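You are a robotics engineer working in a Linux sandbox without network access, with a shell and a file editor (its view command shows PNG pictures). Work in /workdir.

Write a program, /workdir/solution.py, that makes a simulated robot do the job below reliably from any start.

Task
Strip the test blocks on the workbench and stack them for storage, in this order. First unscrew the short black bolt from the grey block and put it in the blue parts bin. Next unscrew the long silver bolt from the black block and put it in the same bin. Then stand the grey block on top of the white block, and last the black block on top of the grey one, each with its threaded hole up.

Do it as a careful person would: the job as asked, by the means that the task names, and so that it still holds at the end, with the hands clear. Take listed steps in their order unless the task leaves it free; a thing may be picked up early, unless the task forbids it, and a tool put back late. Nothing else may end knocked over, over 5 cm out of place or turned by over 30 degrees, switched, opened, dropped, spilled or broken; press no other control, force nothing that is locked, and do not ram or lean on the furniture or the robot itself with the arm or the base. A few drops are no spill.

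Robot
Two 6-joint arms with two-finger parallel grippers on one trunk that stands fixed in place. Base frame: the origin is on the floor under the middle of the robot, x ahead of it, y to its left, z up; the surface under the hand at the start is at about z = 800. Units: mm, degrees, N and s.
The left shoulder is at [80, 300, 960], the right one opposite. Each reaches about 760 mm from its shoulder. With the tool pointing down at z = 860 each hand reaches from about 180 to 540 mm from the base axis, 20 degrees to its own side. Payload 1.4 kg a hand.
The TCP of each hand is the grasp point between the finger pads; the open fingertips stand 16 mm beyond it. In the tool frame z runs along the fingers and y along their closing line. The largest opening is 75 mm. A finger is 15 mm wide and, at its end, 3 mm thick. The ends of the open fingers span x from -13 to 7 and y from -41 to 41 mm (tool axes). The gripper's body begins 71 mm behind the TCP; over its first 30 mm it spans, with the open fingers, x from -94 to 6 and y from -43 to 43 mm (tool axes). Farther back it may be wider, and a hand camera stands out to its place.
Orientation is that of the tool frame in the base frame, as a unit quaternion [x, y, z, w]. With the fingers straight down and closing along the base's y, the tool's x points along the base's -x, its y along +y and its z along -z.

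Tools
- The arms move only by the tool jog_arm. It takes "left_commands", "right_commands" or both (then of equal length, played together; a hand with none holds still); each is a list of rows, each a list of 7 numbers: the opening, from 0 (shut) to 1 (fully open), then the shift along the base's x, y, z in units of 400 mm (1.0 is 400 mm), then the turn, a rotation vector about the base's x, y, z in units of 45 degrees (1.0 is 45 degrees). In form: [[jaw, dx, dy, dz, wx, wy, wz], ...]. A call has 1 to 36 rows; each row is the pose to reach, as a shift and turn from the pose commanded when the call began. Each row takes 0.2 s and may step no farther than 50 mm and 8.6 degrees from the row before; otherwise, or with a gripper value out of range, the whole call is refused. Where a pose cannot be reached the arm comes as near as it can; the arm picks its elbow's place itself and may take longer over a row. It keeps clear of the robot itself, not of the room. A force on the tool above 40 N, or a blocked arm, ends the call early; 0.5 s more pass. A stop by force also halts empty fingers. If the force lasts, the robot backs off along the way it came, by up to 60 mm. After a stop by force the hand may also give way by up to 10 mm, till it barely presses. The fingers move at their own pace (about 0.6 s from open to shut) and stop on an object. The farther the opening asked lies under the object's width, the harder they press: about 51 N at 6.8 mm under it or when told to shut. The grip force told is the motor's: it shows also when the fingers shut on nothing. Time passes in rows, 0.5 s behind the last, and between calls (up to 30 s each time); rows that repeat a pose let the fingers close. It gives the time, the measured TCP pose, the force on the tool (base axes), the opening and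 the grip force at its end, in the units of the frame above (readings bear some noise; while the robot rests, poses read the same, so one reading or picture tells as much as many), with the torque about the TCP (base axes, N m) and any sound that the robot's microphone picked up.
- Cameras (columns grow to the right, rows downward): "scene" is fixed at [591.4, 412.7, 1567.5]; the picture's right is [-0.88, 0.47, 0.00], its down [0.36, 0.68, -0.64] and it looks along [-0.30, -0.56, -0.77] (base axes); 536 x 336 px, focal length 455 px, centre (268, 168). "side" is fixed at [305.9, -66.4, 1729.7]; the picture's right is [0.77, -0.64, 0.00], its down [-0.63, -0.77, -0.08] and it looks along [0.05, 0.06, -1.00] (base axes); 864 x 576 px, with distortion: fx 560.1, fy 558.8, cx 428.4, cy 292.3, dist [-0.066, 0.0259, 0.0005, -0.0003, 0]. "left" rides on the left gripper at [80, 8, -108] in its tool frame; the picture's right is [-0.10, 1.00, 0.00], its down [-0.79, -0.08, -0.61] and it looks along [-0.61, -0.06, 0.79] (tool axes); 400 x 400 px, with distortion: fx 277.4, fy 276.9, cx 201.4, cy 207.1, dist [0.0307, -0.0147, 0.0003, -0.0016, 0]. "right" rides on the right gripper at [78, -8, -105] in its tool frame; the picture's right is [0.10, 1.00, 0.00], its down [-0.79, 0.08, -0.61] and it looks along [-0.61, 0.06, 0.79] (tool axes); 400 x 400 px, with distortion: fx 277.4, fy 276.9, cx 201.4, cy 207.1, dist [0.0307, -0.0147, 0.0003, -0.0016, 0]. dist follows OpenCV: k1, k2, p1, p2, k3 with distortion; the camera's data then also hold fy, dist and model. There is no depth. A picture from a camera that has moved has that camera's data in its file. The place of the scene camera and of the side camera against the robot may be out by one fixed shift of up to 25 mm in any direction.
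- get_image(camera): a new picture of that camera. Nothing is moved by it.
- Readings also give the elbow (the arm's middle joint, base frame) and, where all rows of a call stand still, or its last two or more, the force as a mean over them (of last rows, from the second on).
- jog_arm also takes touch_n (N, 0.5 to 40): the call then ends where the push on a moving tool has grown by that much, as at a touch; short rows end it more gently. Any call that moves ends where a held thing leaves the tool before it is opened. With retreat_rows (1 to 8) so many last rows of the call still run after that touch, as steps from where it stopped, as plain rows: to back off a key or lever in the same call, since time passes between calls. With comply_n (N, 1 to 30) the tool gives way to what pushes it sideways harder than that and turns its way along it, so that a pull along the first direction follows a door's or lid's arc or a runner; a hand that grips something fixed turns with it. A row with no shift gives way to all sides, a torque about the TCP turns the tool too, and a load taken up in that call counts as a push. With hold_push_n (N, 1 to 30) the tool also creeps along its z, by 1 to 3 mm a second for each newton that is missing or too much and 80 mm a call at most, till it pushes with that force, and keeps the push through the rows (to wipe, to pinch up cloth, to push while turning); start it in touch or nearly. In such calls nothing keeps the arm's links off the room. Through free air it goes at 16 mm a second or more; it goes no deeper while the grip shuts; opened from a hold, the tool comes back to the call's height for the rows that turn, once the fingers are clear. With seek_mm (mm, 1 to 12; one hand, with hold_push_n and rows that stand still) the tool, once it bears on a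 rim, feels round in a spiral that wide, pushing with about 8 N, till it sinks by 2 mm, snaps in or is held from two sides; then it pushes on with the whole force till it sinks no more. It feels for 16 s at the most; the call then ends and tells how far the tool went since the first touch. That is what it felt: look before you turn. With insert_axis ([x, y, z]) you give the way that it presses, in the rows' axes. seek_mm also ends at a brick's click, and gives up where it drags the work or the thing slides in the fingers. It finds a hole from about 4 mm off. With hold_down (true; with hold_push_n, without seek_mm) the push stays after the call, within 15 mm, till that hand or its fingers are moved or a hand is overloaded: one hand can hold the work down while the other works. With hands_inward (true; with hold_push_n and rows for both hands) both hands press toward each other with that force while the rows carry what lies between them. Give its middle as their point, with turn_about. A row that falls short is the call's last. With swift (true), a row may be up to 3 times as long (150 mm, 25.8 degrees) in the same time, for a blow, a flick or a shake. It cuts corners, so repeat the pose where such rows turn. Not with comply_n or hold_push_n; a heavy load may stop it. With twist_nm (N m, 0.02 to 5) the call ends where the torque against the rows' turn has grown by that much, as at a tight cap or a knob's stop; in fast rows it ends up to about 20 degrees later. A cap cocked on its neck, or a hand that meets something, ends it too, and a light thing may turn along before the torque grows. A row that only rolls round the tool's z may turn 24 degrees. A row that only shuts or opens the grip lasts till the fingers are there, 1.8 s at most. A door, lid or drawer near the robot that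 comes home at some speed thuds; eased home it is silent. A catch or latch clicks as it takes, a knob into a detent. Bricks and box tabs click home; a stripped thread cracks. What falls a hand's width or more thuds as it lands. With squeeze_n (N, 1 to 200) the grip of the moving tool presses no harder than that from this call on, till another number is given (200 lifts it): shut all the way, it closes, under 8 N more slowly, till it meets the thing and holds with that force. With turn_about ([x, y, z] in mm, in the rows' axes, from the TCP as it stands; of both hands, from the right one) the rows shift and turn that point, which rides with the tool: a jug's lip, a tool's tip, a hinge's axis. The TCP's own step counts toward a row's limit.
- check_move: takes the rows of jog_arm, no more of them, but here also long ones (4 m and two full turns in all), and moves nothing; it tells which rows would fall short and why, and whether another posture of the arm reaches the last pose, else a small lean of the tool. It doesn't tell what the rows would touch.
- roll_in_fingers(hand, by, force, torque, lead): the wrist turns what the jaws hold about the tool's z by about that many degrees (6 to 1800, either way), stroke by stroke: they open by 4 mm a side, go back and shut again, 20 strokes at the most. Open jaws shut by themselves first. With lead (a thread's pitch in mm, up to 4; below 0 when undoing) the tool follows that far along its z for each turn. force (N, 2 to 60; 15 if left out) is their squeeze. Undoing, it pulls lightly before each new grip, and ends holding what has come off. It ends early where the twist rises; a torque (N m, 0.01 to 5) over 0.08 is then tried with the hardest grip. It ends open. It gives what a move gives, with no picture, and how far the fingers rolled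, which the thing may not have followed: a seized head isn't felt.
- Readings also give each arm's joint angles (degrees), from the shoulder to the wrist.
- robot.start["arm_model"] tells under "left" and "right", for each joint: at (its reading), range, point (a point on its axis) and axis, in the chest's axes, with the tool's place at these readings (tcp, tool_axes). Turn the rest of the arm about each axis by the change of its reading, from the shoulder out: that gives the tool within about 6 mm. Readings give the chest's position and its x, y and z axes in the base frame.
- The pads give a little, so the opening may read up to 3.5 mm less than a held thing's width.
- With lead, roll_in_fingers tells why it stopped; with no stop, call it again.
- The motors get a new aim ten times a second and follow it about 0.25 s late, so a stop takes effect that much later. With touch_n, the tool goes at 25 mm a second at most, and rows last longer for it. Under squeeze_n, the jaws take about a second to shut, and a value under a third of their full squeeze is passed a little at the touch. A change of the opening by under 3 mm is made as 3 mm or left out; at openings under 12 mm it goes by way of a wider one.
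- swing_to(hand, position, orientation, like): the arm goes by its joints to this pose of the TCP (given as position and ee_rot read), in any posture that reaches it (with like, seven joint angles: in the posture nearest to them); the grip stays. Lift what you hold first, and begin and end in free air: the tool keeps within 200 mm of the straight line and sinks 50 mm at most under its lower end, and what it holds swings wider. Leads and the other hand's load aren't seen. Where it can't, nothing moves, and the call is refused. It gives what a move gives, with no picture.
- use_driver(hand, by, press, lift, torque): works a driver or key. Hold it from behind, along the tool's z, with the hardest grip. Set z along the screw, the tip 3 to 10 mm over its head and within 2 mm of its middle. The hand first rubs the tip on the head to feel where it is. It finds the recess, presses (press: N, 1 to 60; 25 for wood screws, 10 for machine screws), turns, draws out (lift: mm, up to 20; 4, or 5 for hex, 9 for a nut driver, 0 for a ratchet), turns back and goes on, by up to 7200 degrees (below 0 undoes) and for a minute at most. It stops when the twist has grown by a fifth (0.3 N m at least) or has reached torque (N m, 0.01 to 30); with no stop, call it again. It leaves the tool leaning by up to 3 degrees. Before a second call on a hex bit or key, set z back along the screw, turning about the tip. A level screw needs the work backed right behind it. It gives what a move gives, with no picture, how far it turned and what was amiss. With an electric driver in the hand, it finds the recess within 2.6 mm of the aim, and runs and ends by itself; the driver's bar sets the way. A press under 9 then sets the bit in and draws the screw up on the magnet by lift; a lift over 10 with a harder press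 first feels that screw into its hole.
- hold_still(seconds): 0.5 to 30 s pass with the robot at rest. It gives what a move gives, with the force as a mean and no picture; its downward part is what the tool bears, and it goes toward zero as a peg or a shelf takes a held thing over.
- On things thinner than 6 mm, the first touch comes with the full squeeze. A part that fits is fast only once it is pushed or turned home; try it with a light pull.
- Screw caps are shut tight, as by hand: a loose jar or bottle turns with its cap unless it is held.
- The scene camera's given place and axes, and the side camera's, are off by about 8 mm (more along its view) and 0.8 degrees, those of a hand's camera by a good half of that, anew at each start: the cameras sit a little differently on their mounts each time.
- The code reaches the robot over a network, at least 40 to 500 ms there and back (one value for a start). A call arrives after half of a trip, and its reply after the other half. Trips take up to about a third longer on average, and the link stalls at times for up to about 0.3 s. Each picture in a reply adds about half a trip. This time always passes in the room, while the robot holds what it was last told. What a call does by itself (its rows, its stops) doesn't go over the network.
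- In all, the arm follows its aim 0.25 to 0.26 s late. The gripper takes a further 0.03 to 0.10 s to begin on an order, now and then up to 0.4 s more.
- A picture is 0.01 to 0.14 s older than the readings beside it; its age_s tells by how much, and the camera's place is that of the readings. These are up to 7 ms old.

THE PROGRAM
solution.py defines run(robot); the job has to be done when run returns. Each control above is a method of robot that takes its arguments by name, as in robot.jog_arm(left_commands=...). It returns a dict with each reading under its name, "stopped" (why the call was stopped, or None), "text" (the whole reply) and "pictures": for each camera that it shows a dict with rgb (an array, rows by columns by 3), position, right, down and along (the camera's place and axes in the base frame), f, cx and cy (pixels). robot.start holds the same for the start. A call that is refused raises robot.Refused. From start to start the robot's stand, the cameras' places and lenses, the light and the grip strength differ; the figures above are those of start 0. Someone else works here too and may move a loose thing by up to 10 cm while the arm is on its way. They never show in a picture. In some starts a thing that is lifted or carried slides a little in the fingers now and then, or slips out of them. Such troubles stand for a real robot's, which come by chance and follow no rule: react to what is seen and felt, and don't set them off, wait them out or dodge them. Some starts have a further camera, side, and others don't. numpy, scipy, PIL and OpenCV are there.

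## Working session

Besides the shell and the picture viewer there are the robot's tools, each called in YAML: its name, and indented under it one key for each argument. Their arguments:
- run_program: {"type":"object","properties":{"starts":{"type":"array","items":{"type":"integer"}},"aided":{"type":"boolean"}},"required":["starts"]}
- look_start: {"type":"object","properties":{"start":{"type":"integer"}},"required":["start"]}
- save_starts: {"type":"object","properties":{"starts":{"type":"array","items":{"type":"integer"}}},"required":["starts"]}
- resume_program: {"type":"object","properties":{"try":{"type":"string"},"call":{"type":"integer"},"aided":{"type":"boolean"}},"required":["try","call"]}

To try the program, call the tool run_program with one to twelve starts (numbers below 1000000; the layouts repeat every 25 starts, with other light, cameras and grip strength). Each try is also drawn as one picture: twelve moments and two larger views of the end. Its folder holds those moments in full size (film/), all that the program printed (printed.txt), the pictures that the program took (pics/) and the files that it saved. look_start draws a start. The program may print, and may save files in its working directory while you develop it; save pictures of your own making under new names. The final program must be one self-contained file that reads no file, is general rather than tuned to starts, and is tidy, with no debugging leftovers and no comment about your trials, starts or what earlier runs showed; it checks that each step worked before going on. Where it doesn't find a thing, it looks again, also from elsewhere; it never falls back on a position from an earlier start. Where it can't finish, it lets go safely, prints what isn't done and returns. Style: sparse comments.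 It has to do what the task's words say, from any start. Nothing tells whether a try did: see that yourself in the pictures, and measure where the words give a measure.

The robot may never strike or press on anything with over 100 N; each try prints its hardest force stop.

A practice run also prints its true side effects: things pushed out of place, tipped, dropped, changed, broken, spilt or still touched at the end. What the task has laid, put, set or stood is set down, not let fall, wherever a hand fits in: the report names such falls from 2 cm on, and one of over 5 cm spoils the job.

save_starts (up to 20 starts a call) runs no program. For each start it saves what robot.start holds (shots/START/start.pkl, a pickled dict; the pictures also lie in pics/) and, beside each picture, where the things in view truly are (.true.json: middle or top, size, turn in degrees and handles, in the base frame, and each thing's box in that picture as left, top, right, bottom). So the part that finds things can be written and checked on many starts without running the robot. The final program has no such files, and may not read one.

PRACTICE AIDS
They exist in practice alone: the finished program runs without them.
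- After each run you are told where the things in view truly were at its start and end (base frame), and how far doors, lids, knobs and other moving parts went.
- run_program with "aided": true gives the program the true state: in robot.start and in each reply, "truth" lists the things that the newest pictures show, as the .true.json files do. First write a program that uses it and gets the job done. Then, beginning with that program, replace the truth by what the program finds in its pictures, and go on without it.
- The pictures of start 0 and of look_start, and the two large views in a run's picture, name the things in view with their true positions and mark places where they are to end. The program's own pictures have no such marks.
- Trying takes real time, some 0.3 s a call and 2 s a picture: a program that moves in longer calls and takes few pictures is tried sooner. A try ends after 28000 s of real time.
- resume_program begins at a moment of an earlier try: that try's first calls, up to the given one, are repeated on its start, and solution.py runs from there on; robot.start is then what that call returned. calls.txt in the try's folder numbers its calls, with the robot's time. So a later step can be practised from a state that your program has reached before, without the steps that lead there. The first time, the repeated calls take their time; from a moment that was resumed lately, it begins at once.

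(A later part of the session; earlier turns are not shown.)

```bash
cd /workdir; wc -l dev/p_*.py; cat dev/p_geom.py dev/p_hand.py
```

```text
  241 dev/p_geom.py
  209 dev/p_hand.py
  824 dev/p_job.py
  371 dev/p_see.py
 1645 total
import cv2
import numpy as np
from scipy import ndimage
from scipy.optimize import least_squares
from scipy.spatial.transform import Rotation

TABLE = 800.0
BLOCK = np.array([55.7, 61.7, 67.0])
STEP = np.array([12.0, 2.6])  # the top is lower by the second number on the hole's side of this x
HOLE = np.array([-8.0, -18.0])
BOLTS = {"grey": (30.0, 18.0), "black": (49.0, 37.0)}  # length, and head above the block when screwed in
PITCH = 1.25
BIN_SIDE = np.array([[-63, 47, 0], [-69, 51, 37], [-55, 52, 72], [66, 51, 73], [45, 53, 0], [-40, 53, 0]], float)
BIN_HULL = np.r_[BIN_SIDE, BIN_SIDE * [1, -1, 1]]
BIN_FLOOR = 5.0
WORK_AREA = (np.array([495.0, 0.0]), np.array([225.0, 400.0]))  # middle and half size
FULL = 75.0
FINGERTIPS = np.array([[6.0, -39.25, 16.0], [6.0, 39.25, 16.0]])
UP = np.array([0.0, 0.0, 1.0])
DOWN = np.diag([-1.0, 1.0, -1.0])


def note(*a):
    NOTE[0](*a)


NOTE = [lambda *a: None]


def rot(v):
    return Rotation.from_rotvec(np.asarray(v, float), degrees=True).as_matrix()


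def rotvec(R):
    return Rotation.from_matrix(R).as_rotvec(degrees=True)


def pose(R=np.eye(3), p=(0, 0, 0)):
    T = np.eye(4)
    T[:3, :3], T[:3, 3] = R, p
    return T


def inv(T):
    return pose(T[:3, :3].T, -T[:3, :3].T @ T[:3, 3])


def apply(T, points):
    return np.asarray(points, float) @ T[:3, :3].T + T[:3, 3]


def shifted(T, d):
    return pose(T[:3, :3], T[:3, 3] + d)


def standing(x, y, yaw, z=TABLE):
    return pose(rot([0, 0, yaw]), [x, y, z])


def tool_at(p, heading, tilt, roll=0.0):
    """Tool pose with the fingers leaning from straight down toward heading."""
    return pose(rot([0, 0, heading]) @ rot([0, -tilt, 0]) @ DOWN @ rot([0, 0, roll]), p)


def backed(T, distance):
    return shifted(T, -distance * T[:3, 2])


def leaning(axis):
    """The shortest turn that takes the vertical to axis."""
    w = np.cross(UP, axis)
    return rot(w / (norm(w) + 1e-12) * angle(UP, axis))


def yaw_of(T):
    return np.degrees(np.arctan2(T[1, 0], T[0, 0]))


def wrap(a, period=360.0):
    return (a + period / 2) % period - period / 2


def norm(v):
    return float(np.linalg.norm(v))


def limited(v, most):
    return v * min(1, most / (norm(v) + 1e-9))


def angle(a, b):
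    return np.degrees(np.arccos(np.clip(a @ b / norm(a) / norm(b), -1, 1)))


class Chain:
    """Kinematics of one arm: base yaw, three pitch joints, wrist yaw and roll."""

    def __init__(self, model, chest):
        use = [i for i, a in enumerate(model["axis"]) if norm(a) > 0.5]
        self.use = use
        self.at = np.array(model["at"])[use]
        self.limits = np.array(model["range"])[use]
        self.points = np.array(model["point"])[use] + chest
        self.axes = np.array([np.array(model["axis"][i]) / norm(model["axis"][i]) for i in use])
        axes = Rotation.from_matrix(np.array(model["tool_axes"]).T).as_matrix()
        self.home = pose(axes, np.array(model["tcp"]) + chest)
        P, A = self.points, self.axes
        self.wrist = P[5] + A[5] * ((P[4] - P[5]) @ A[5])
        self.wrist_in_tool = apply(inv(self.home), self.wrist)
        self.out = np.cross(A[1], UP)
        self.links = [np.array([d @ self.out, d[2]]) for d in (P[2] - P[1], P[3] - P[2], self.wrist - P[3])]

    def frames(self, q):
        T, out = np.eye(4), []
        for p, a, d in zip(self.points, self.axes, np.asarray(q) - self.at):
            R = cv2.Rodrigues(a * np.radians(d))[0]
            T = T @ pose(R, p - R @ p)
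            out.append(T)
        return out

    def forward(self, q):
        return self.frames(q)[-1] @ self.home

    def inverse(self, T):
        """Joint angles for the tool pose T with the elbow up, or None if out of reach."""
        P, A = self.points, self.axes
        w = apply(T, self.wrist_in_tool) - P[0]
        turn = np.degrees(np.arctan2(w[1], w[0]) - np.arctan2(self.out[1], self.out[0]))
        back = cv2.Rodrigues(UP * np.radians(-turn))[0]
        w, z = back @ w + P[0] - P[1], back @ T[:3, 2]
        z0 = self.home[:3, 2]
        heading = lambda v: np.arctan2(v[0], v[1])
        pitch = heading((z @ self.out, z[2])) - heading((z0 @ self.out, z0[2]))
        pitch = wrap(pitch, 2 * np.pi)
        l1, l2, l3 = (norm(v) for v in self.links)
        h1, h2, h3 = (heading(v) for v in self.links)
        goal = np.array([w @ self.out - l3 * np.sin(h3 + pitch), w[2] - l3 * np.cos(h3 + pitch)])
        d = norm(goal)
        if not abs(l1 - l2) + 1 < d < l1 + l2 - 0.5:
            return None
        upper = heading(goal) - np.arccos((l1 * l1 + d * d - l2 * l2) / (2 * l1 * d)) - h1
        fore = heading(goal) + np.arccos((l2 * l2 + d * d - l1 * l1) / (2 * l2 * d)) - h2
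        side = np.sign(np.cross(A[4], z0) @ A[1]) * (np.arcsin(np.clip(z @ A[1], -1, 1)) - np.arcsin(z0 @ A[1]))
        q = self.at + np.r_[turn * A[0, 2], np.degrees([upper, fore - upper, pitch - fore, side]), 0]
        x = self.forward(q)[:3, 0]
        q[5] += np.degrees(np.arctan2(np.cross(x, T[:3, 0]) @ T[:3, 2], x @ T[:3, 0])) * np.sign(A[5] @ z0)
        return q

    def margin(self, q):
        """Degrees to the nearest joint limit; the stretched elbow counts as one."""
        if q is None:
            return -90.0
        bend = np.degrees(np.arctan2(*self.links[1]) - np.arctan2(*self.links[0])) + q[2] - self.at[2]
        return float(min((q - self.limits[:, 0]).min(), (self.limits[:, 1] - q).min(), bend - 10))


class View:
    """One picture with its camera; T takes camera axes to the base frame."""

    def __init__(self, pic):
        self.rgb = pic["rgb"].astype(np.float32)
        self.smooth = cv2.GaussianBlur(self.rgb / max(np.percentile(self.rgb, 70), 20.0), (0, 0), 0.7).astype(np.float32)
        self.h, self.w = self.rgb.shape[:2]
        self.K = np.array([[pic["f"], 0, pic["cx"]], [0, pic.get("fy", pic["f"]), pic["cy"]], [0, 0, 1.0]])
        self.dist = np.asarray(pic.get("dist", np.zeros(5)), float)
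        axes = Rotation.from_matrix(np.c_[pic["right"], pic["down"], pic["along"]]).as_matrix()
        self.T = pose(axes, pic["position"])
        self.free = np.ones((self.h, self.w), np.uint8)
        self.tool = None

    def project(self, points):
        c = apply(inv(self.T), points)
        z = np.maximum(c[..., 2], 5.0)
        x, y = np.clip(c[..., 0] / z, -1.6, 1.6), np.clip(c[..., 1] / z, -1.6, 1.6)
        k1, k2, p1, p2, k3 = self.dist
        r2 = x * x + y * y
        s = 1 + r2 * (k1 + r2 * (k2 + r2 * k3))
        u = x * s + 2 * p1 * x * y + p2 * (r2 + 2 * x * x)
        v = y * s + p1 * (r2 + 2 * y * y) + 2 * p2 * x * y
        return np.stack([u * self.K[0, 0] + self.K[0, 2], v * self.K[1, 1] + self.K[1, 2]], -1)

    def rays(self, uv):
        n = cv2.undistortPoints(np.asarray(uv, float).reshape(-1, 1, 2), self.K, self.dist)[:, 0]
        return np.c_[n, np.ones(len(n))] @ self.T[:3, :3].T

    def on_level(self, uv, z):
        d = self.rays(uv)
        return self.T[:3, 3] + d * ((z - self.T[2, 3]) / np.minimum(d[:, 2], -1e-3))[:, None]

    def sample(self, image, uv, mode=cv2.INTER_LINEAR):
        flat = np.asarray(uv, np.float32).reshape(-1, 2)
        pad = np.concatenate([flat, np.zeros((-len(flat) % 512, 2), np.float32)]).reshape(-1, 512, 2)
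        out = cv2.remap(image, pad, None, mode, borderMode=cv2.BORDER_CONSTANT)
        return out.reshape(-1, *image.shape[2:])[:len(flat)].reshape(*uv.shape[:-1], *image.shape[2:])

    def outline(self, points, grow=0):
        mask = np.zeros((self.h, self.w), np.uint8)
        hull = cv2.convexHull(np.round(self.project(points) * 16).astype(np.int32))
        cv2.fillConvexPoly(mask, hull, 1, shift=4)
        return resized(mask, grow)

    def hide(self, points, grow=3):
        self.free &= 1 - self.outline(points, grow)


def resized(mask, by):
    if by == 0:
        return mask
    kernel = cv2.getStructuringElement(cv2.MORPH_ELLIPSE, (2 * abs(by) + 1,) * 2)
    return (cv2.dilate if by > 0 else cv2.erode)(mask, kernel)


def find_fingertip(gray, uv, r=26, up=4):
    u0, v0 = int(uv[0]) - r, int(uv[1]) - r
    big = cv2.resize(gray[v0:v0 + 2 * r + 12, u0:u0 + 2 * r], None, fx=up, fy=up, interpolation=cv2.INTER_CUBIC)
    dark, light = np.percentile(big, [3, 70])
    _, labels, stats, _ = cv2.connectedComponentsWithStats((big < (dark + light) / 2).astype(np.uint8))
    if len(stats) < 2 or dark > 0.7 * light:
        return None
    k = 1 + np.argmax(stats[1:, 4])
    top = stats[k, 1]
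    end = labels[top + up:top + 4 * up] == k
    if top == 0 or len(end) < 3 * up or not 5 < end[2 * up].sum() / up < 10.5:
        return None
    return np.array([u0 + (np.nonzero(end)[1].mean() + 0.5) / up - 0.5, v0 + top / up - 0.5])


def calibrate_mount(view, gray, mount):
    """The camera's pose in the tool frame, corrected by where it sees the open fingertips."""
    view.T = mount
    seen = [find_fingertip(gray, uv) for uv in view.project(FINGERTIPS)]
    if any(uv is None for uv in seen):
        return None
    moved = lambda x: pose(rot(x[3:]) @ mount[:3, :3], mount[:3, 3] + x[:3])

    def misfit(x):
        view.T = moved(x)
        return np.r_[(view.project(FINGERTIPS) - seen).ravel() / 0.3, x[:3] / 3.0, x[3:] / 0.3]

    fit = least_squares(misfit, np.zeros(6))
    return moved(fit.x) if fit.cost < 20 else None
from p_geom import *
import functools
from scipy.spatial import ConvexHull


class Trouble(Exception):
    pass


class Hand:
    def __init__(self, rig, name):
        self.rig, self.name = rig, name
        self.sign = 1 if name == "left" else -1
        self.chain = Chain(rig.state["arm_model"][name], np.array(rig.state["chest position"]))
        self.jaw = self.opening
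        self.nominal = inv(self.pose) @ View(rig.state["pictures"][name]).T
        self.mount = self.nominal
        self.load = None  # points of what it holds, in the tool frame
        self.width = 0.0

    def read(self, key):
        return self.rig.state[f"{self.name}_{key}"]

    @property
    def pose(self):
        return pose(Rotation.from_quat(self.read("ee_rot")).as_matrix(), self.read("position"))

    @property
    def joints(self):
        return np.array(self.read("joint angles"))[self.chain.use]

    @property
    def opening(self):
        return float(self.read("opening"))

    def margin(self, T):
        return self.chain.margin(self.chain.inverse(T))

    @property
    def holds(self):
        return self.load is not None and self.opening > max(2.5, self.width - 8)

    def play(self, origin, path, **options):
        """Send the poses of path as rows relative to origin."""
        for i in range(0, len(path), 36):
            part = path[i:i + 36]
            rows = [[float(np.clip(self.jaw / FULL, 0, 1)), *((T[:3, 3] - origin[:3, 3]) / 400).tolist(),
                     *(rotvec(T[:3, :3] @ origin[:3, :3].T) / 45).tolist()] for T in part]
            reply = self.rig.call("jog_arm", **{self.name + "_commands": rows}, **options)
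            if reply["stopped"]:
                raise Trouble(reply["stopped"])
            if self.load is not None and not self.holds:
                raise Trouble(f"the {self.name} hand has lost what it held")
            origin = part[-1]

    def follow(self, curve, step, turn, **options):
        """Run along curve(s), s from 0 to 1, easing in and out."""
        origin = curve(0.0)
        for n in range(1, 400):
            s = np.arange(1, n + 1) / n
            path = [curve(t) for t in 0.5 * s + 0.25 * (1 - np.cos(np.pi * s))]
            worst = max(max(norm(b[:3, 3] - a[:3, 3]) / step, norm(rotvec(b[:3, :3] @ a[:3, :3].T)) / turn)
                        for a, b in zip([origin] + path, path))
            if worst <= 1:
                return self.play(origin, path, **options)

    def line(self, T, step=25.0, turn=7.0, **options):
        A = self.pose
        d, w = T[:3, 3] - A[:3, 3], rotvec(T[:3, :3] @ A[:3, :3].T)
        return self.follow(lambda s: pose(rot(w * s) @ A[:3, :3], A[:3, 3] + d * s), step, turn, **options)

    def sweep(self, route, step=40.0, turn=8.0):
        """Go through the joint angles in route."""
        route = np.array([self.joints, *route])
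        way = np.r_[0, np.cumsum(np.linalg.norm(np.diff(route, axis=0) * [1, 1, 1, 0.6, 0.6, 0.5], axis=1) + 1e-3)]
        return self.follow(lambda s: self.chain.forward([np.interp(s * way[-1], way, q) for q in route.T]), step, turn)

    def settle(self, T, tol=1.2, tries=3):
        """Work off what the soft joints leave undone."""
        unanswered = np.zeros(3)
        for _ in range(tries):
            A = self.pose
            if norm(T[:3, 3] - A[:3, 3]) < tol and norm(rotvec(T[:3, :3] @ A[:3, :3].T)) < 1.0:
                break
            self.line(T)
            unanswered += T[:3, 3] - self.pose[:3, 3]
            if norm(unanswered[:2]) > 26 or not -24 < unanswered[2] < 70:
                raise Trouble(f"the {self.name} hand is held up")

    def move(self, T, step=20.0, tol=1.2, tries=3):
        self.line(T, step)
        self.settle(T, tol, tries)

    def lift(self, height):
        """Raise a load, under which the soft joints give way at first."""
        goal = shifted(self.pose, height * UP)
        for _ in range(5):
            self.line(goal, 12)
            if goal[2, 3] - self.pose[2, 3] < 6:
                return
        raise Trouble(f"the {self.name} hand cannot lift its load")

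    def lower(self, most, step=4.0):
        """Sink until the hand or its load rests on something; returns whether it does."""
        top, lags = self.pose[:3, 3], [0.0, 0.0]
        while top[2] - self.pose[2, 3] < most:
            aside = limited(0.7 * (top - self.pose[:3, 3])[:2], 3.0)
            self.line(shifted(self.pose, [*aside, -step]), step / 2)
            lags.append(step * (len(lags) - 1) - (top[2] - self.pose[2, 3]))
            if lags[-1] > 13 and lags[-1] - lags[-3] > 1.3 * step:
                return True
        return False

    def grip(self, width, **options):
        self.jaw = width
        self.play(np.eye(4), [np.eye(4)] * 2, **options)

    def take(self, points):
        self.load, self.width = points, self.opening

    def release(self, width=FULL):
        self.load = None
        self.grip(width)

    def heading(self, p):
        d = np.asarray(p)[:2] - self.chain.points[0][:2]
        return np.degrees(np.arctan2(d[1], d[0]))

    def outline(self):
        """Convex pieces that cover the whole arm, in the base frame."""
        frames = self.chain.frames(self.joints)
        joints = [apply(frames[i], self.chain.points[i]) for i in (1, 2, 3)]
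        cube = box_points([-45] * 3, [45] * 3)
        links = [np.r_[a + cube, b + cube] for a, b in zip(joints, joints[1:])]
        return links + [apply(self.pose, part) for part in gripper_parts(self.opening) + WRIST_PARTS]

    def look(self):
        view = View(self.rig.call("get_image", camera=self.name)["pictures"][self.name])
        view.tool = view.T @ inv(self.nominal)
        view.T = view.tool @ self.mount
        for part in gripper_parts(self.opening):
            view.hide(apply(view.tool, part))
        for other in self.rig.hands:
            for part in other.outline() if other is not self else []:
                if apply(inv(view.T), part)[:, 2].min() > 20:
                    view.hide(part, 8)
        return view


def box_points(lo, hi):
    return np.array([[x, y, z] for x in (lo[0], hi[0]) for y in (lo[1], hi[1]) for z in (lo[2], hi[2])], float)


def gripper_parts(opening):
    """Convex pieces of the gripper in the tool frame: two fingers and the body."""
    finger = np.array([[7, 0, 16], [7, 4, 16], [-6, 0, 16], [-6, 4, 16], [7, 14, -18], [7, 25, -38], [7, 26, -70],
                       [7, 0, -70], [-50, 0, -28], [-50, 25, -38], [-60, 0, -70], [-60, 26, -70]], float)
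    finger[:, 1] += opening / 2
    return [finger, finger * [1, -1, 1], box_points([-94, -64, -100], [12, 64, -64])]


WRIST_PARTS = [box_points([-94, -40, -260], [0, 40, -100]), box_points([-130, -35, -205], [-94, 35, -130]),
               np.r_[box_points([62, -26, -128], [98, 26, -90]), box_points([0, -8, -150], [1, 8, -130])]]


@functools.lru_cache(None)
def gripper_cloud(opening):
    """Points on the surface of the gripper, wrist and camera, in the tool frame."""
    points = []
    for i, part in enumerate(gripper_parts(opening) + WRIST_PARTS):
        pitch = 8.0 if i < 2 else 14.0
        mix = np.array([[a, b, 10 - a - b] for a in range(11) for b in range(11 - a)]) / 10
        dense = (mix @ part[ConvexHull(part).simplices]).reshape(-1, 3)
        points += [part, dense[np.unique(np.round(dense / pitch), axis=0, return_index=True)[1]]]
    return np.concatenate(points)


def clearance(points, boxes, bench=True):
    """Least distance from the points to the bench and to the boxes, each (pose, low corner, high corner)."""
    least = points[:, 2].min() - TABLE if bench else 1000.0
    low = points[points[:, 2] < 1060]
    for T, lo, hi in boxes if len(low) else []:
        p = (low - T[:3, 3]) @ T[:3, :3]
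        d = np.maximum(lo - p, p - hi)
        least = min(least, (np.linalg.norm(np.maximum(d, 0), axis=1) + np.minimum(d.max(1), 0)).min())
    return least


class Rig:
    def __init__(self, robot):
        self.robot, self.state = robot, dict(robot.start)
        self.hands = [Hand(self, "left"), Hand(self, "right")]

    def call(self, tool, **arguments):
        try:
            reply = getattr(self.robot, tool)(**arguments)
        except self.robot.Refused as why:
            raise Trouble(str(why)) from None
        self.state.update({k: v for k, v in reply.items() if k != "pictures"})
        return reply

    def fixed_views(self):
        for camera in ("side", "scene"):
            if camera in self.state["pictures"]:
                view = View(self.call("get_image", camera=camera)["pictures"][camera])
                for hand in self.hands:
                    for part in hand.outline():
                        view.hide(part, 6)
                yield view
```

```bash
cd /workdir; cat dev/p_see.py
```

```text
from p_hand import *

CORNERS = box_points([-0.5, -0.5, 0], [0.5, 0.5, 1])
EDGES = [(i, i | b, [(k, (i >> (2 - k)) & 1) for k in range(3) if 4 >> k != b])
         for i in range(8) for b in (1, 2, 4) if not i & b]
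MIDDLE = np.array([0, 0, BLOCK[2] / 2])
TURNS = Rotation.create_group("O").as_matrix().round()
TONES = {"black": (0.0, 0.43), "grey": (0.43, 0.92), "white": (0.92, 3.0)}


def block_points(T, grow=0.0):
    return apply(T, CORNERS * (BLOCK + 2 * grow) - [0, 0, grow])


def middle(T):
    return apply(T, MIDDLE)


def top_corners(T):
    points = block_points(T)
    return points[np.argsort(points[:, 2])[4:]]


def rested(T, z=TABLE):
    """The block's pose set level on its lowest face, at height z."""
    k = np.abs(T[2, :3]).argmax()
    R = leaning(T[:3, k] * np.sign(T[2, k])).T @ T[:3, :3]
    return pose(R, [*middle(T)[:2], z + BLOCK[k] / 2] - R @ MIDDLE)


def turned(T, R):
    """The block turned about its middle by R, in its own axes."""
    return T @ pose(R, MIDDLE - R @ MIDDLE)


def yawed(T, turn):
    """The block turned about the vertical through its middle."""
    return turned(T, rot(turn * T[2, :3]))


def upright(T):
    return T[2, 2] > 0.9


def faces_seen(eye, size):
    """For an eye in the block's frame: seen[..., axis, side]."""
    return np.stack([eye < CORNERS[0] * size, eye > CORNERS[7] * size], -1)


def edge_field(view, bins=12):
    """How clearly an edge of each direction runs near each pixel, from 0 to 1."""
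    if not hasattr(view, "field"):
        tone = np.log(view.smooth + 0.25)
        sharp = cv2.GaussianBlur(tone, (0, 0), 0.8) - cv2.GaussianBlur(tone, (0, 0), 4.0)
        gx, gy = cv2.Sobel(sharp, cv2.CV_32F, 1, 0) / 8, cv2.Sobel(sharp, cv2.CV_32F, 0, 1) / 8
        xx, xy, yy = (cv2.GaussianBlur((a * b).mean(2), (0, 0), 1.0) for a, b in ((gx, gx), (gx, gy), (gy, gy)))
        noise = np.sqrt(np.median((xx + yy)[view.free > 0]))
        layers = []
        for a in np.arange(bins) * np.pi / bins:
            c, s = np.cos(a), np.sin(a)
            across, along = s * s * xx - 2 * c * s * xy + c * c * yy, c * c * xx + 2 * c * s * xy + s * s * yy
            r = np.maximum(np.sqrt(np.abs(across)) - 2.0 * np.sqrt(np.abs(along)), 0)
            layers.append(cv2.GaussianBlur((r / (r + 2 * noise)).astype(np.float32), (0, 0), 1.2))
        view.field = np.stack(layers, -1)
    return view.field


def search_blocks(view, centre, reach, z=TABLE, count=10):
    """Upright block poses near centre whose outline lies on the picture's edges, best first."""
    field, eye = edge_field(view), view.T[:3, 3]
    size = np.array([BLOCK[:2].mean(), BLOCK[:2].mean(), BLOCK[2]])
    step = float(np.clip(2.5 * (eye[2] - z) / view.K[0, 0], 3.0, 5.0))
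    gx, gy = np.meshgrid(*(np.arange(c - r, c + r + 1, step) for c, r in zip(centre[:2], np.broadcast_to(reach, 2))))
    spots = np.stack([gx, gy, np.full_like(gx, z)], -1).reshape(-1, 3)
    live = np.nonzero(view.sample(resized(view.free, 12), view.project(spots + [0, 0, 40]), cv2.INTER_NEAREST))[0]
    best, best_yaw = np.zeros(len(spots)), np.zeros(len(spots))
    along = (np.arange(5)[:, None] + 0.5) / 5
    for yaw in np.arange(0, 90, 7.5) if len(live) else []:
        R = rot([0, 0, yaw])
        uv = view.project(spots[live, None] + (CORNERS * size) @ R.T)
        seen = faces_seen((eye - spots[live]) @ R, size)
        total, shown, full = np.zeros((3, len(live)))
        for a, b, (f, g) in EDGES:
            faces = seen[:, f[0], f[1]].astype(int) + seen[:, g[0], g[1]]
            d = uv[:, b] - uv[:, a]
            weight = np.array([0, 1, 0.5])[faces] * np.hypot(*d.T)
            k = np.round(np.arctan2(d[:, 1], d[:, 0]) / np.pi * field.shape[2]).astype(int) % field.shape[2]
            p = np.round(uv[:, None, a] + along * d[:, None]).astype(int)
            u, v = np.clip(p[..., 0], 0, view.w - 1), np.clip(p[..., 1], 0, view.h - 1)
            free = view.free[v, u] * (u == p[..., 0]) * (v == p[..., 1])
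            total += weight * (field[v, u, k[:, None]] * free).mean(1)
            shown += weight * free.mean(1)
            full += weight
        score = total / (0.7 * shown + 0.3 * full + 1e-6)
        better = score > best[live]
        best[live[better]], best_yaw[live[better]] = score[better], yaw
    grid = best.reshape(gx.shape)
    peaks = np.nonzero(((grid == ndimage.maximum_filter(grid, int(20 / step) | 1)) & (grid > 0.15)).ravel())[0]
    return [standing(*spots[i, :2], best_yaw[i], z) for i in peaks[np.argsort(-best[peaks])][:count]]


GAMMA = 2.2


def steepness(profile):
    slope = profile[:, 2:] - profile[:, :-2]
    slope = slope - 0.8 * ndimage.median_filter(slope, (1, 17, 1), mode="nearest")
    return np.sqrt((slope ** 2).mean(2))


def measure_edges(view, T, reach):
    """For pieces of the block's visible edges: 3D middle, picture normal, matched place and strength."""
    seen = faces_seen(apply(inv(T), view.T[:3, 3]), BLOCK)
    corners, points, kinds = CORNERS * BLOCK, [], []
    for a, b, (f, g) in EDGES:
        faces = int(seen[f]) + int(seen[g])
        if faces and norm(np.diff(view.project(apply(T, corners[[a, b]])), axis=0)) > 10:
            t = np.linspace(0.08, 0.92, 28).reshape(4, 7, 1)
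            points.append(corners[a] + t * (corners[b] - corners[a]))
            kinds += [faces] * 4
    points, kinds = np.concatenate(points), np.array(kinds)
    points[..., 2] -= STEP[1] * points[..., 2] / BLOCK[2] * (points[:, 3:4, 0] < STEP[0])
    uv = view.project(apply(T, points))
    d = uv[:, -1] - uv[:, 0]
    length = np.linalg.norm(d, axis=1) + 1e-6
    normal = np.c_[-d[:, 1], d[:, 0]] / length[:, None]
    offsets = np.arange(-reach - 4, reach + 4.01, 0.5)
    grid = uv[:, :, None] + offsets[:, None] * normal[:, None, None]
    near = np.abs(offsets) <= min(reach, 3) + 1
    free = view.sample(view.free, grid[:, :, near], cv2.INTER_NEAREST).min(2).astype(np.float32)
    profile = (view.sample(view.smooth, grid) * free[..., None, None]).sum(1) / (free.sum(1)[:, None, None] + 1e-6)
    strength, exact = steepness(np.log(profile + 0.25)), steepness(profile ** GAMMA)
    offsets, rows = offsets[1:-1], np.arange(len(points))
    peak = (strength == ndimage.maximum_filter1d(strength, 3, axis=1)) & (np.abs(offsets) <= reach)
    liking = peak * strength / (strength + 0.03) * np.exp(-0.5 * (offsets / (1.2 * reach)) ** 2)
    i = np.clip(liking.argmax(1), 3, len(offsets) - 4)
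    step = strength[rows, i]
    i = i - 2 + exact[rows[:, None], i[:, None] + np.arange(-2, 3)].argmax(1)
    lo, mid, hi = exact[rows, i - 1], exact[rows, i], exact[rows, i + 1]
    shift = offsets[i] + np.clip(0.25 * (hi - lo) / np.maximum(2 * mid - lo - hi, 1e-9), -0.5, 0.5)
    clear = step ** 2 / (step ** 2 + 0.012 ** 2) * (liking.max(1) > 0)
    weight = np.where(kinds == 1, 1.0, 0.4) * np.sqrt(length)
    return points[:, 3], normal, uv[:, 3] + shift[:, None] * normal, clear, weight * (free.sum(1) >= 4), weight


def fit_block(view, T, level=None, reaches=(6, 4, 2.5, 2), loose=(3.5, 12.0, 90.0)):
    """Refine a block's pose on its edges; it is drawn to the tilt, height and yaw of level."""
    level = T if level is None else level
    for reach in reaches:
        points, normal, target, clear, weight, whole = measure_edges(view, T, reach)
        trust = clear * weight / whole.mean()

        def moved(x):
            R = cv2.Rodrigues(np.radians(x[3:]))[0] @ T[:3, :3]
            return pose(R, middle(T) + x[:3] - R @ MIDDLE)

        def misfit(x):
            M = moved(x)
            R = M[:3, :3] @ level[:3, :3].T
            return np.r_[((view.project(apply(M, points)) - target) * normal).sum(1), np.degrees(R[:2, 2]) / loose[0],
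                         (middle(M) - middle(level))[2] / loose[1], wrap(yaw_of(R), 90) / loose[2]]

        r0 = misfit(np.zeros(6))
        J = np.stack([(misfit(0.05 * e) - r0) / 0.05 for e in np.eye(6)], 1)
        x = np.zeros(6)
        for scale in np.geomspace(reach, max(0.5, reach / 5), 6):
            w = np.r_[trust / (1 + ((r0 + J @ x)[:-4] / scale) ** 2) / 0.6 ** 2, np.ones(4)]
            x = -np.linalg.solve(J.T @ (w[:, None] * J) + 1e-3 * np.eye(6), J.T @ (w * r0))
        r, T = (r0 + J @ x), moved(x)
    match = (clear * weight * np.exp(-0.5 * (r[:-4] / 0.8) ** 2)).sum()
    score = match / (0.75 * weight.sum() + 0.25 * whole.sum()) - 0.01 * (r[-4:] ** 2).sum()
    return Sighting(T, score, weight.sum() / whole.sum())


class Sighting:
    def __init__(self, T, score, shown):
        self.T, self.score, self.shown = T, score, shown
        self.tone, self.hole = None, 0.0

    def looks(self, name):
        return self.tone is not None and TONES[name][0] <= self.tone < TONES[name][1]


def block_tone(view, T):
    """Brightness of the block's top against the bench around it; None if it isn't plain and colourless."""
    top = view.outline(top_corners(T), -1) & view.free
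    body = view.outline(block_points(T))
    size = int(np.sqrt(body.sum()) / 2) + 3
    ring = resized(body, size) & (1 - resized(body, 2)) & view.free & (1 - blue_mask(view))
    if top.sum() < 30 or ring.sum() < 30 or (blue_mask(view) & body).sum() > 0.3 * body.sum():
        return None
    gray = view.rgb.mean(2)
    colour = np.median(view.rgb[top > 0], 0)
    if np.ptp(colour) > 0.4 * colour.max() + 12:
        return None
    return float(np.median(gray[top > 0]) / np.percentile(gray[ring > 0], 65))


def blue_mask(view):
    if not hasattr(view, "blue"):
        r, g, b = cv2.split(cv2.GaussianBlur(view.rgb, (0, 0), 0.8))
        view.blue = ((b > 1.55 * g + 8) & (b > 1.4 * r + 8)).astype(np.uint8)
    return view.blue


def sight_blocks(view, centre, reach, z=TABLE, count=8, tumbled=False):
    """Blocks near centre that rest at height z, best first, each turned as its shape and hole show."""
    found = []
    for guess in search_blocks(view, centre, reach, z, count):
        best = max((fit_block(view, guess @ standing(0, 0, turn, 0)) for turn in (0, 90)), key=lambda s: s.score)
        if best.score < 0.3 or any(norm(middle(best.T) - middle(s.T)) < 15 for s in found):
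            continue
        level = rested(best.T, z)
        best = max([best] + [fit_block(view, slid(view, best.T, d), level) for d in (-0.04, 0.04)], key=lambda s: s.score)
        start = best.T
        best = best_turn(view, start, z, TURNS[TURNS[:, 2, 2] == 1])
        best.tone = block_tone(view, best.T)
        if best.tone is not None and tumbled and best.hole < 0.1:
            tone, best = best.tone, best_turn(view, start, z, TURNS)
            best.tone = tone
        if best.tone is not None:
            found.append(best)
    found.sort(key=lambda s: -s.score)
    return [s for i, s in enumerate(found) if all(norm(middle(s.T) - middle(o.T)) > 45 for o in found[:i])]


def best_turn(view, T, z, turns):
    fits = [fit_block(view, turned(T, R), rested(turned(T, R), z), (5, 3, 2)) for R in turns]
    for seen in fits:
        faces_eye = angle(seen.T[:3, 2], view.T[:3, 3] - apply(seen.T, [0, 0, BLOCK[2]])) < 78
        seen.hole = hole_contrast(view, seen.T) if faces_eye else 0.0
        seen.liking = seen.score + (1.5 * (min(seen.hole, 0.2) - 0.07) if faces_eye else 0)
    return max(fits, key=lambda s: s.liking)


def slid(view, T, share):
    """The pose set level and moved along the line of sight by a share of its distance."""
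    level = rested(T)
    return shifted(level, middle(T) + share * (middle(T) - view.T[:3, 3]) - middle(level))


def ring_points(radius, z, at=HOLE, n=12):
    a = np.arange(n) * 2 * np.pi / n
    return np.c_[at[0] + radius * np.cos(a), at[1] + radius * np.sin(a), np.full(n, z)]


def hole_contrast(view, T):
    """How much the threaded insert's place stands out from the rest of the block's top."""
    gray = np.log(view.smooth.mean(2) + 0.25)
    top = view.outline(apply(T, CORNERS[1::2] * BLOCK), -1) & view.free
    disc = view.outline(apply(T, ring_points(6.0, BLOCK[2] - STEP[1]))) & view.free
    if disc.sum() < 8 or top.sum() < 30:
        return 0.0
    return float(np.abs(gray[disc > 0] - np.median(gray[top > 0])).mean())


def blue_patch(view):
    """The blue pixels that lie over the work area."""
    count, labels, stats, middles = cv2.connectedComponentsWithStats(resized(resized(blue_mask(view) & view.free, 1), -1))
    spots = view.on_level(np.nan_to_num(middles), TABLE + 35)[:, :2]
    area = stats[:, 4] * (np.abs(spots - WORK_AREA[0]) < WORK_AREA[1]).all(1) * (np.arange(count) > 0)
    if area.max() < 300:
        return None
    keep = (area > 0.03 * area.max()) & (np.linalg.norm(spots - spots[area.argmax()], axis=1) < 170)
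    return keep[labels].astype(np.uint8)


def outside_hull(view, model, points):
    uv = view.project(model)
    a = uv[cv2.convexHull(uv.astype(np.float32), returnPoints=False)[:, 0]]
    d = np.roll(a, -1, 0) - a
    normal = np.c_[d[:, 1], -d[:, 0]] / (np.linalg.norm(d, axis=1)[:, None] + 1e-9)
    return ((points[:, None] - a) * normal).sum(2).max(1) + 0.5


def sight_bin(view, known=None):
    """The bin's pose from the outline of its blue patch; its low lip faces its -x."""
    patch = blue_patch(view)
    if patch is None:
        return None
    points = np.concatenate(cv2.findContours(patch, cv2.RETR_EXTERNAL, cv2.CHAIN_APPROX_NONE)[0])[:, 0]
    inner = cv2.erode(view.free, np.ones((7, 7), np.uint8), borderValue=0)
    points = points[inner[points[:, 1], points[:, 0]] > 0]
    if len(points) < 50:
        return None
    points = points[::max(1, len(points) // 120)].astype(float)
    x, y, _ = view.on_level(points.mean(0), TABLE + 35)[0]
    placed = lambda p: pose(rot([p[4], p[5], 0]) @ rot([0, 0, p[3]]), p[:3])

    def misfit(p, scale):
        d = outside_hull(view, apply(placed(p), BIN_HULL), points)
        s = np.where(d > 0, 3 * scale, scale)
        return np.r_[0.6 * np.sign(d) * s * np.sqrt(np.log1p((d / s) ** 2)), (p[2] - TABLE) / 10, p[4:] / 2.0]

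    starts = [[x, y, TABLE, yaw, 0, 0] for yaw in range(0, 360, 45)]
    if known is not None:
        starts = [[*known[:3, 3], yaw_of(known), 0, 0], [x, y, TABLE, yaw_of(known), 0, 0], *starts]
    found = []
    for p in starts:
        if len(found) == 2 and known is not None and max(s.score for s in found) > 0.7:
            break
        for scale in (5.0, 1.2):
            p = least_squares(misfit, p, args=(scale,), x_scale=[3, 3, 3, 3, 1, 1], max_nfev=20, ftol=1e-4).x
        hull = apply(placed(p), BIN_HULL)
        body = view.outline(hull)
        overlap = (body & patch).sum() / (((body & view.free) | patch).sum() + 1.0)
        on_edge = np.exp(-0.5 * (outside_hull(view, hull, points) / 1.5) ** 2).mean()
        shown = (body & view.free).sum() / (cv2.contourArea(cv2.convexHull(view.project(hull).astype(np.float32))) + 1)
        found.append(Sighting(placed(p), overlap * on_edge, shown))
    return max(found, key=lambda s: s.score)


def track_block(view, T, level, loose=(2.0, 8.0, 20.0), reach=9.0):
    """Refit a block that is expected within some millimetres of T."""
    right, down = view.T[:3, 0], view.T[:3, 1]
    starts = [T] + [shifted(T, reach * 0.7 * d) for d in (right, -right, down, -down)]
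    fits = [fit_block(view, S, level, (9, 6, 4, 2.5, 2), loose) for S in starts]
    best = max(fits, key=lambda s: s.score)
    top = pose(p=top_corners(best.T).mean(0))
    leans = [[0, 0, 0]] + ([[6, 0, 0], [-6, 0, 0], [0, 6, 0], [0, -6, 0]] if best.score < 0.7 else [])
    fits = [fit_block(view, top @ pose(rot(w)) @ inv(top) @ best.T, level, (4, 2.5, 2), loose) for w in leans]
    return max([best, *fits], key=lambda s: s.score)


def bolts_in_bin(view, B):
    """The bolts that show on the bin's floor, each named by its block."""
    floor = view.outline(apply(B, box_points([-58, -44, BIN_FLOOR], [52, 44, BIN_FLOOR])))
    floor &= view.outline(apply(B, BIN_HULL), -5) & view.free
    blue = floor & blue_mask(view)
    if not blue.any():
        return []
    _, green, tone = cv2.split(view.rgb / np.median(view.rgb[blue > 0, 2]))
    pixel = (norm(view.T[:3, 3] - B[:3, 3]) / view.K[0, 0]) ** 2
    shows = {"grey": floor & (tone < 0.3), "black": floor & (1 - blue) & (green > 0.45)}
    note("areas", {name: int(mask.sum() * pixel) for name, mask in shows.items()})
    return [name for name, mask in shows.items() if mask.sum() * pixel > 50]


def sight_bolts(view, name, centre, reach):
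    """Places near centre where the bolt of this block seems to lie; a pose's x runs along the bolt."""
    half = int(BOLTS[name][0] / 2)
    side = np.arange(-reach - half - 14, reach + half + 14.5)
    grid = centre + np.stack([*np.meshgrid(side, side), np.zeros((len(side),) * 2)], -1)
    uv = view.project(grid)
    tone = np.log(view.smooth.mean(2) + 0.15)
    rough = np.abs(tone - cv2.GaussianBlur(tone, (0, 0), 1.5))
    tint = np.log((view.smooth[..., 0] + 0.15) / (view.smooth[..., 2] + 0.15))
    plan = view.sample(np.dstack([tone, 5 * rough, 1.5 * tint]), uv)
    free = view.sample(view.free, uv, cv2.INTER_NEAREST).astype(np.float32)
    near = (free > 0) & (np.linalg.norm(grid - centre, axis=-1) < reach + 5)
    if not near.any():
        return []
    surface = np.percentile(plan[near, 0], 60)
    x, y = np.meshgrid(*[np.arange(-half - 13, half + 14)] * 2)
    best, best_yaw = np.zeros((2, *free.shape))
    for yaw in range(0, 180, 10):
        c, s = np.cos(np.radians(yaw)), np.sin(np.radians(yaw))
        a, b = x * c + y * s, y * c - x * s
        body = [(np.abs(a - k * 0.62 * half) < 0.31 * half) & (np.abs(b) < 2.5) for k in (-1, 0, 1)]
        around = [(np.abs(a) < half) & (np.abs(b - k * 10) < 2) for k in (-1, 1)]
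        around += [(np.abs(a - k * (half + 8)) < 3) & (np.abs(b) < 5) for k in (-1, 1)]
        kernels = [(k / k.sum()).astype(np.float32) for k in body + around]
        means = np.array([cv2.filter2D(plan, -1, k) for k in kernels])
        ground = np.median(means[3:], 0)
        off = np.linalg.norm(means - ground, axis=-1)
        score = (off[:3].min(0) - np.sort(off[3:], 0)[2]) * (np.abs(ground[..., 0] - surface) < 0.45)
        score *= cv2.filter2D(free, -1, sum(kernels) / len(kernels)) > 0.8
        best, best_yaw = np.maximum(score, best), np.where(score > best, yaw, best_yaw)
    peaks = np.argwhere((best == ndimage.maximum_filter(best, 25)) & (best > 0.1))
    found = [Sighting(pose(rot([0, 0, best_yaw[i, j]]), grid[i, j]), best[i, j], 1.0) for i, j in peaks]
    return sorted((s for s in found if norm(s.T[:3, 3] - centre) < reach + 5), key=lambda s: -s.score)
```

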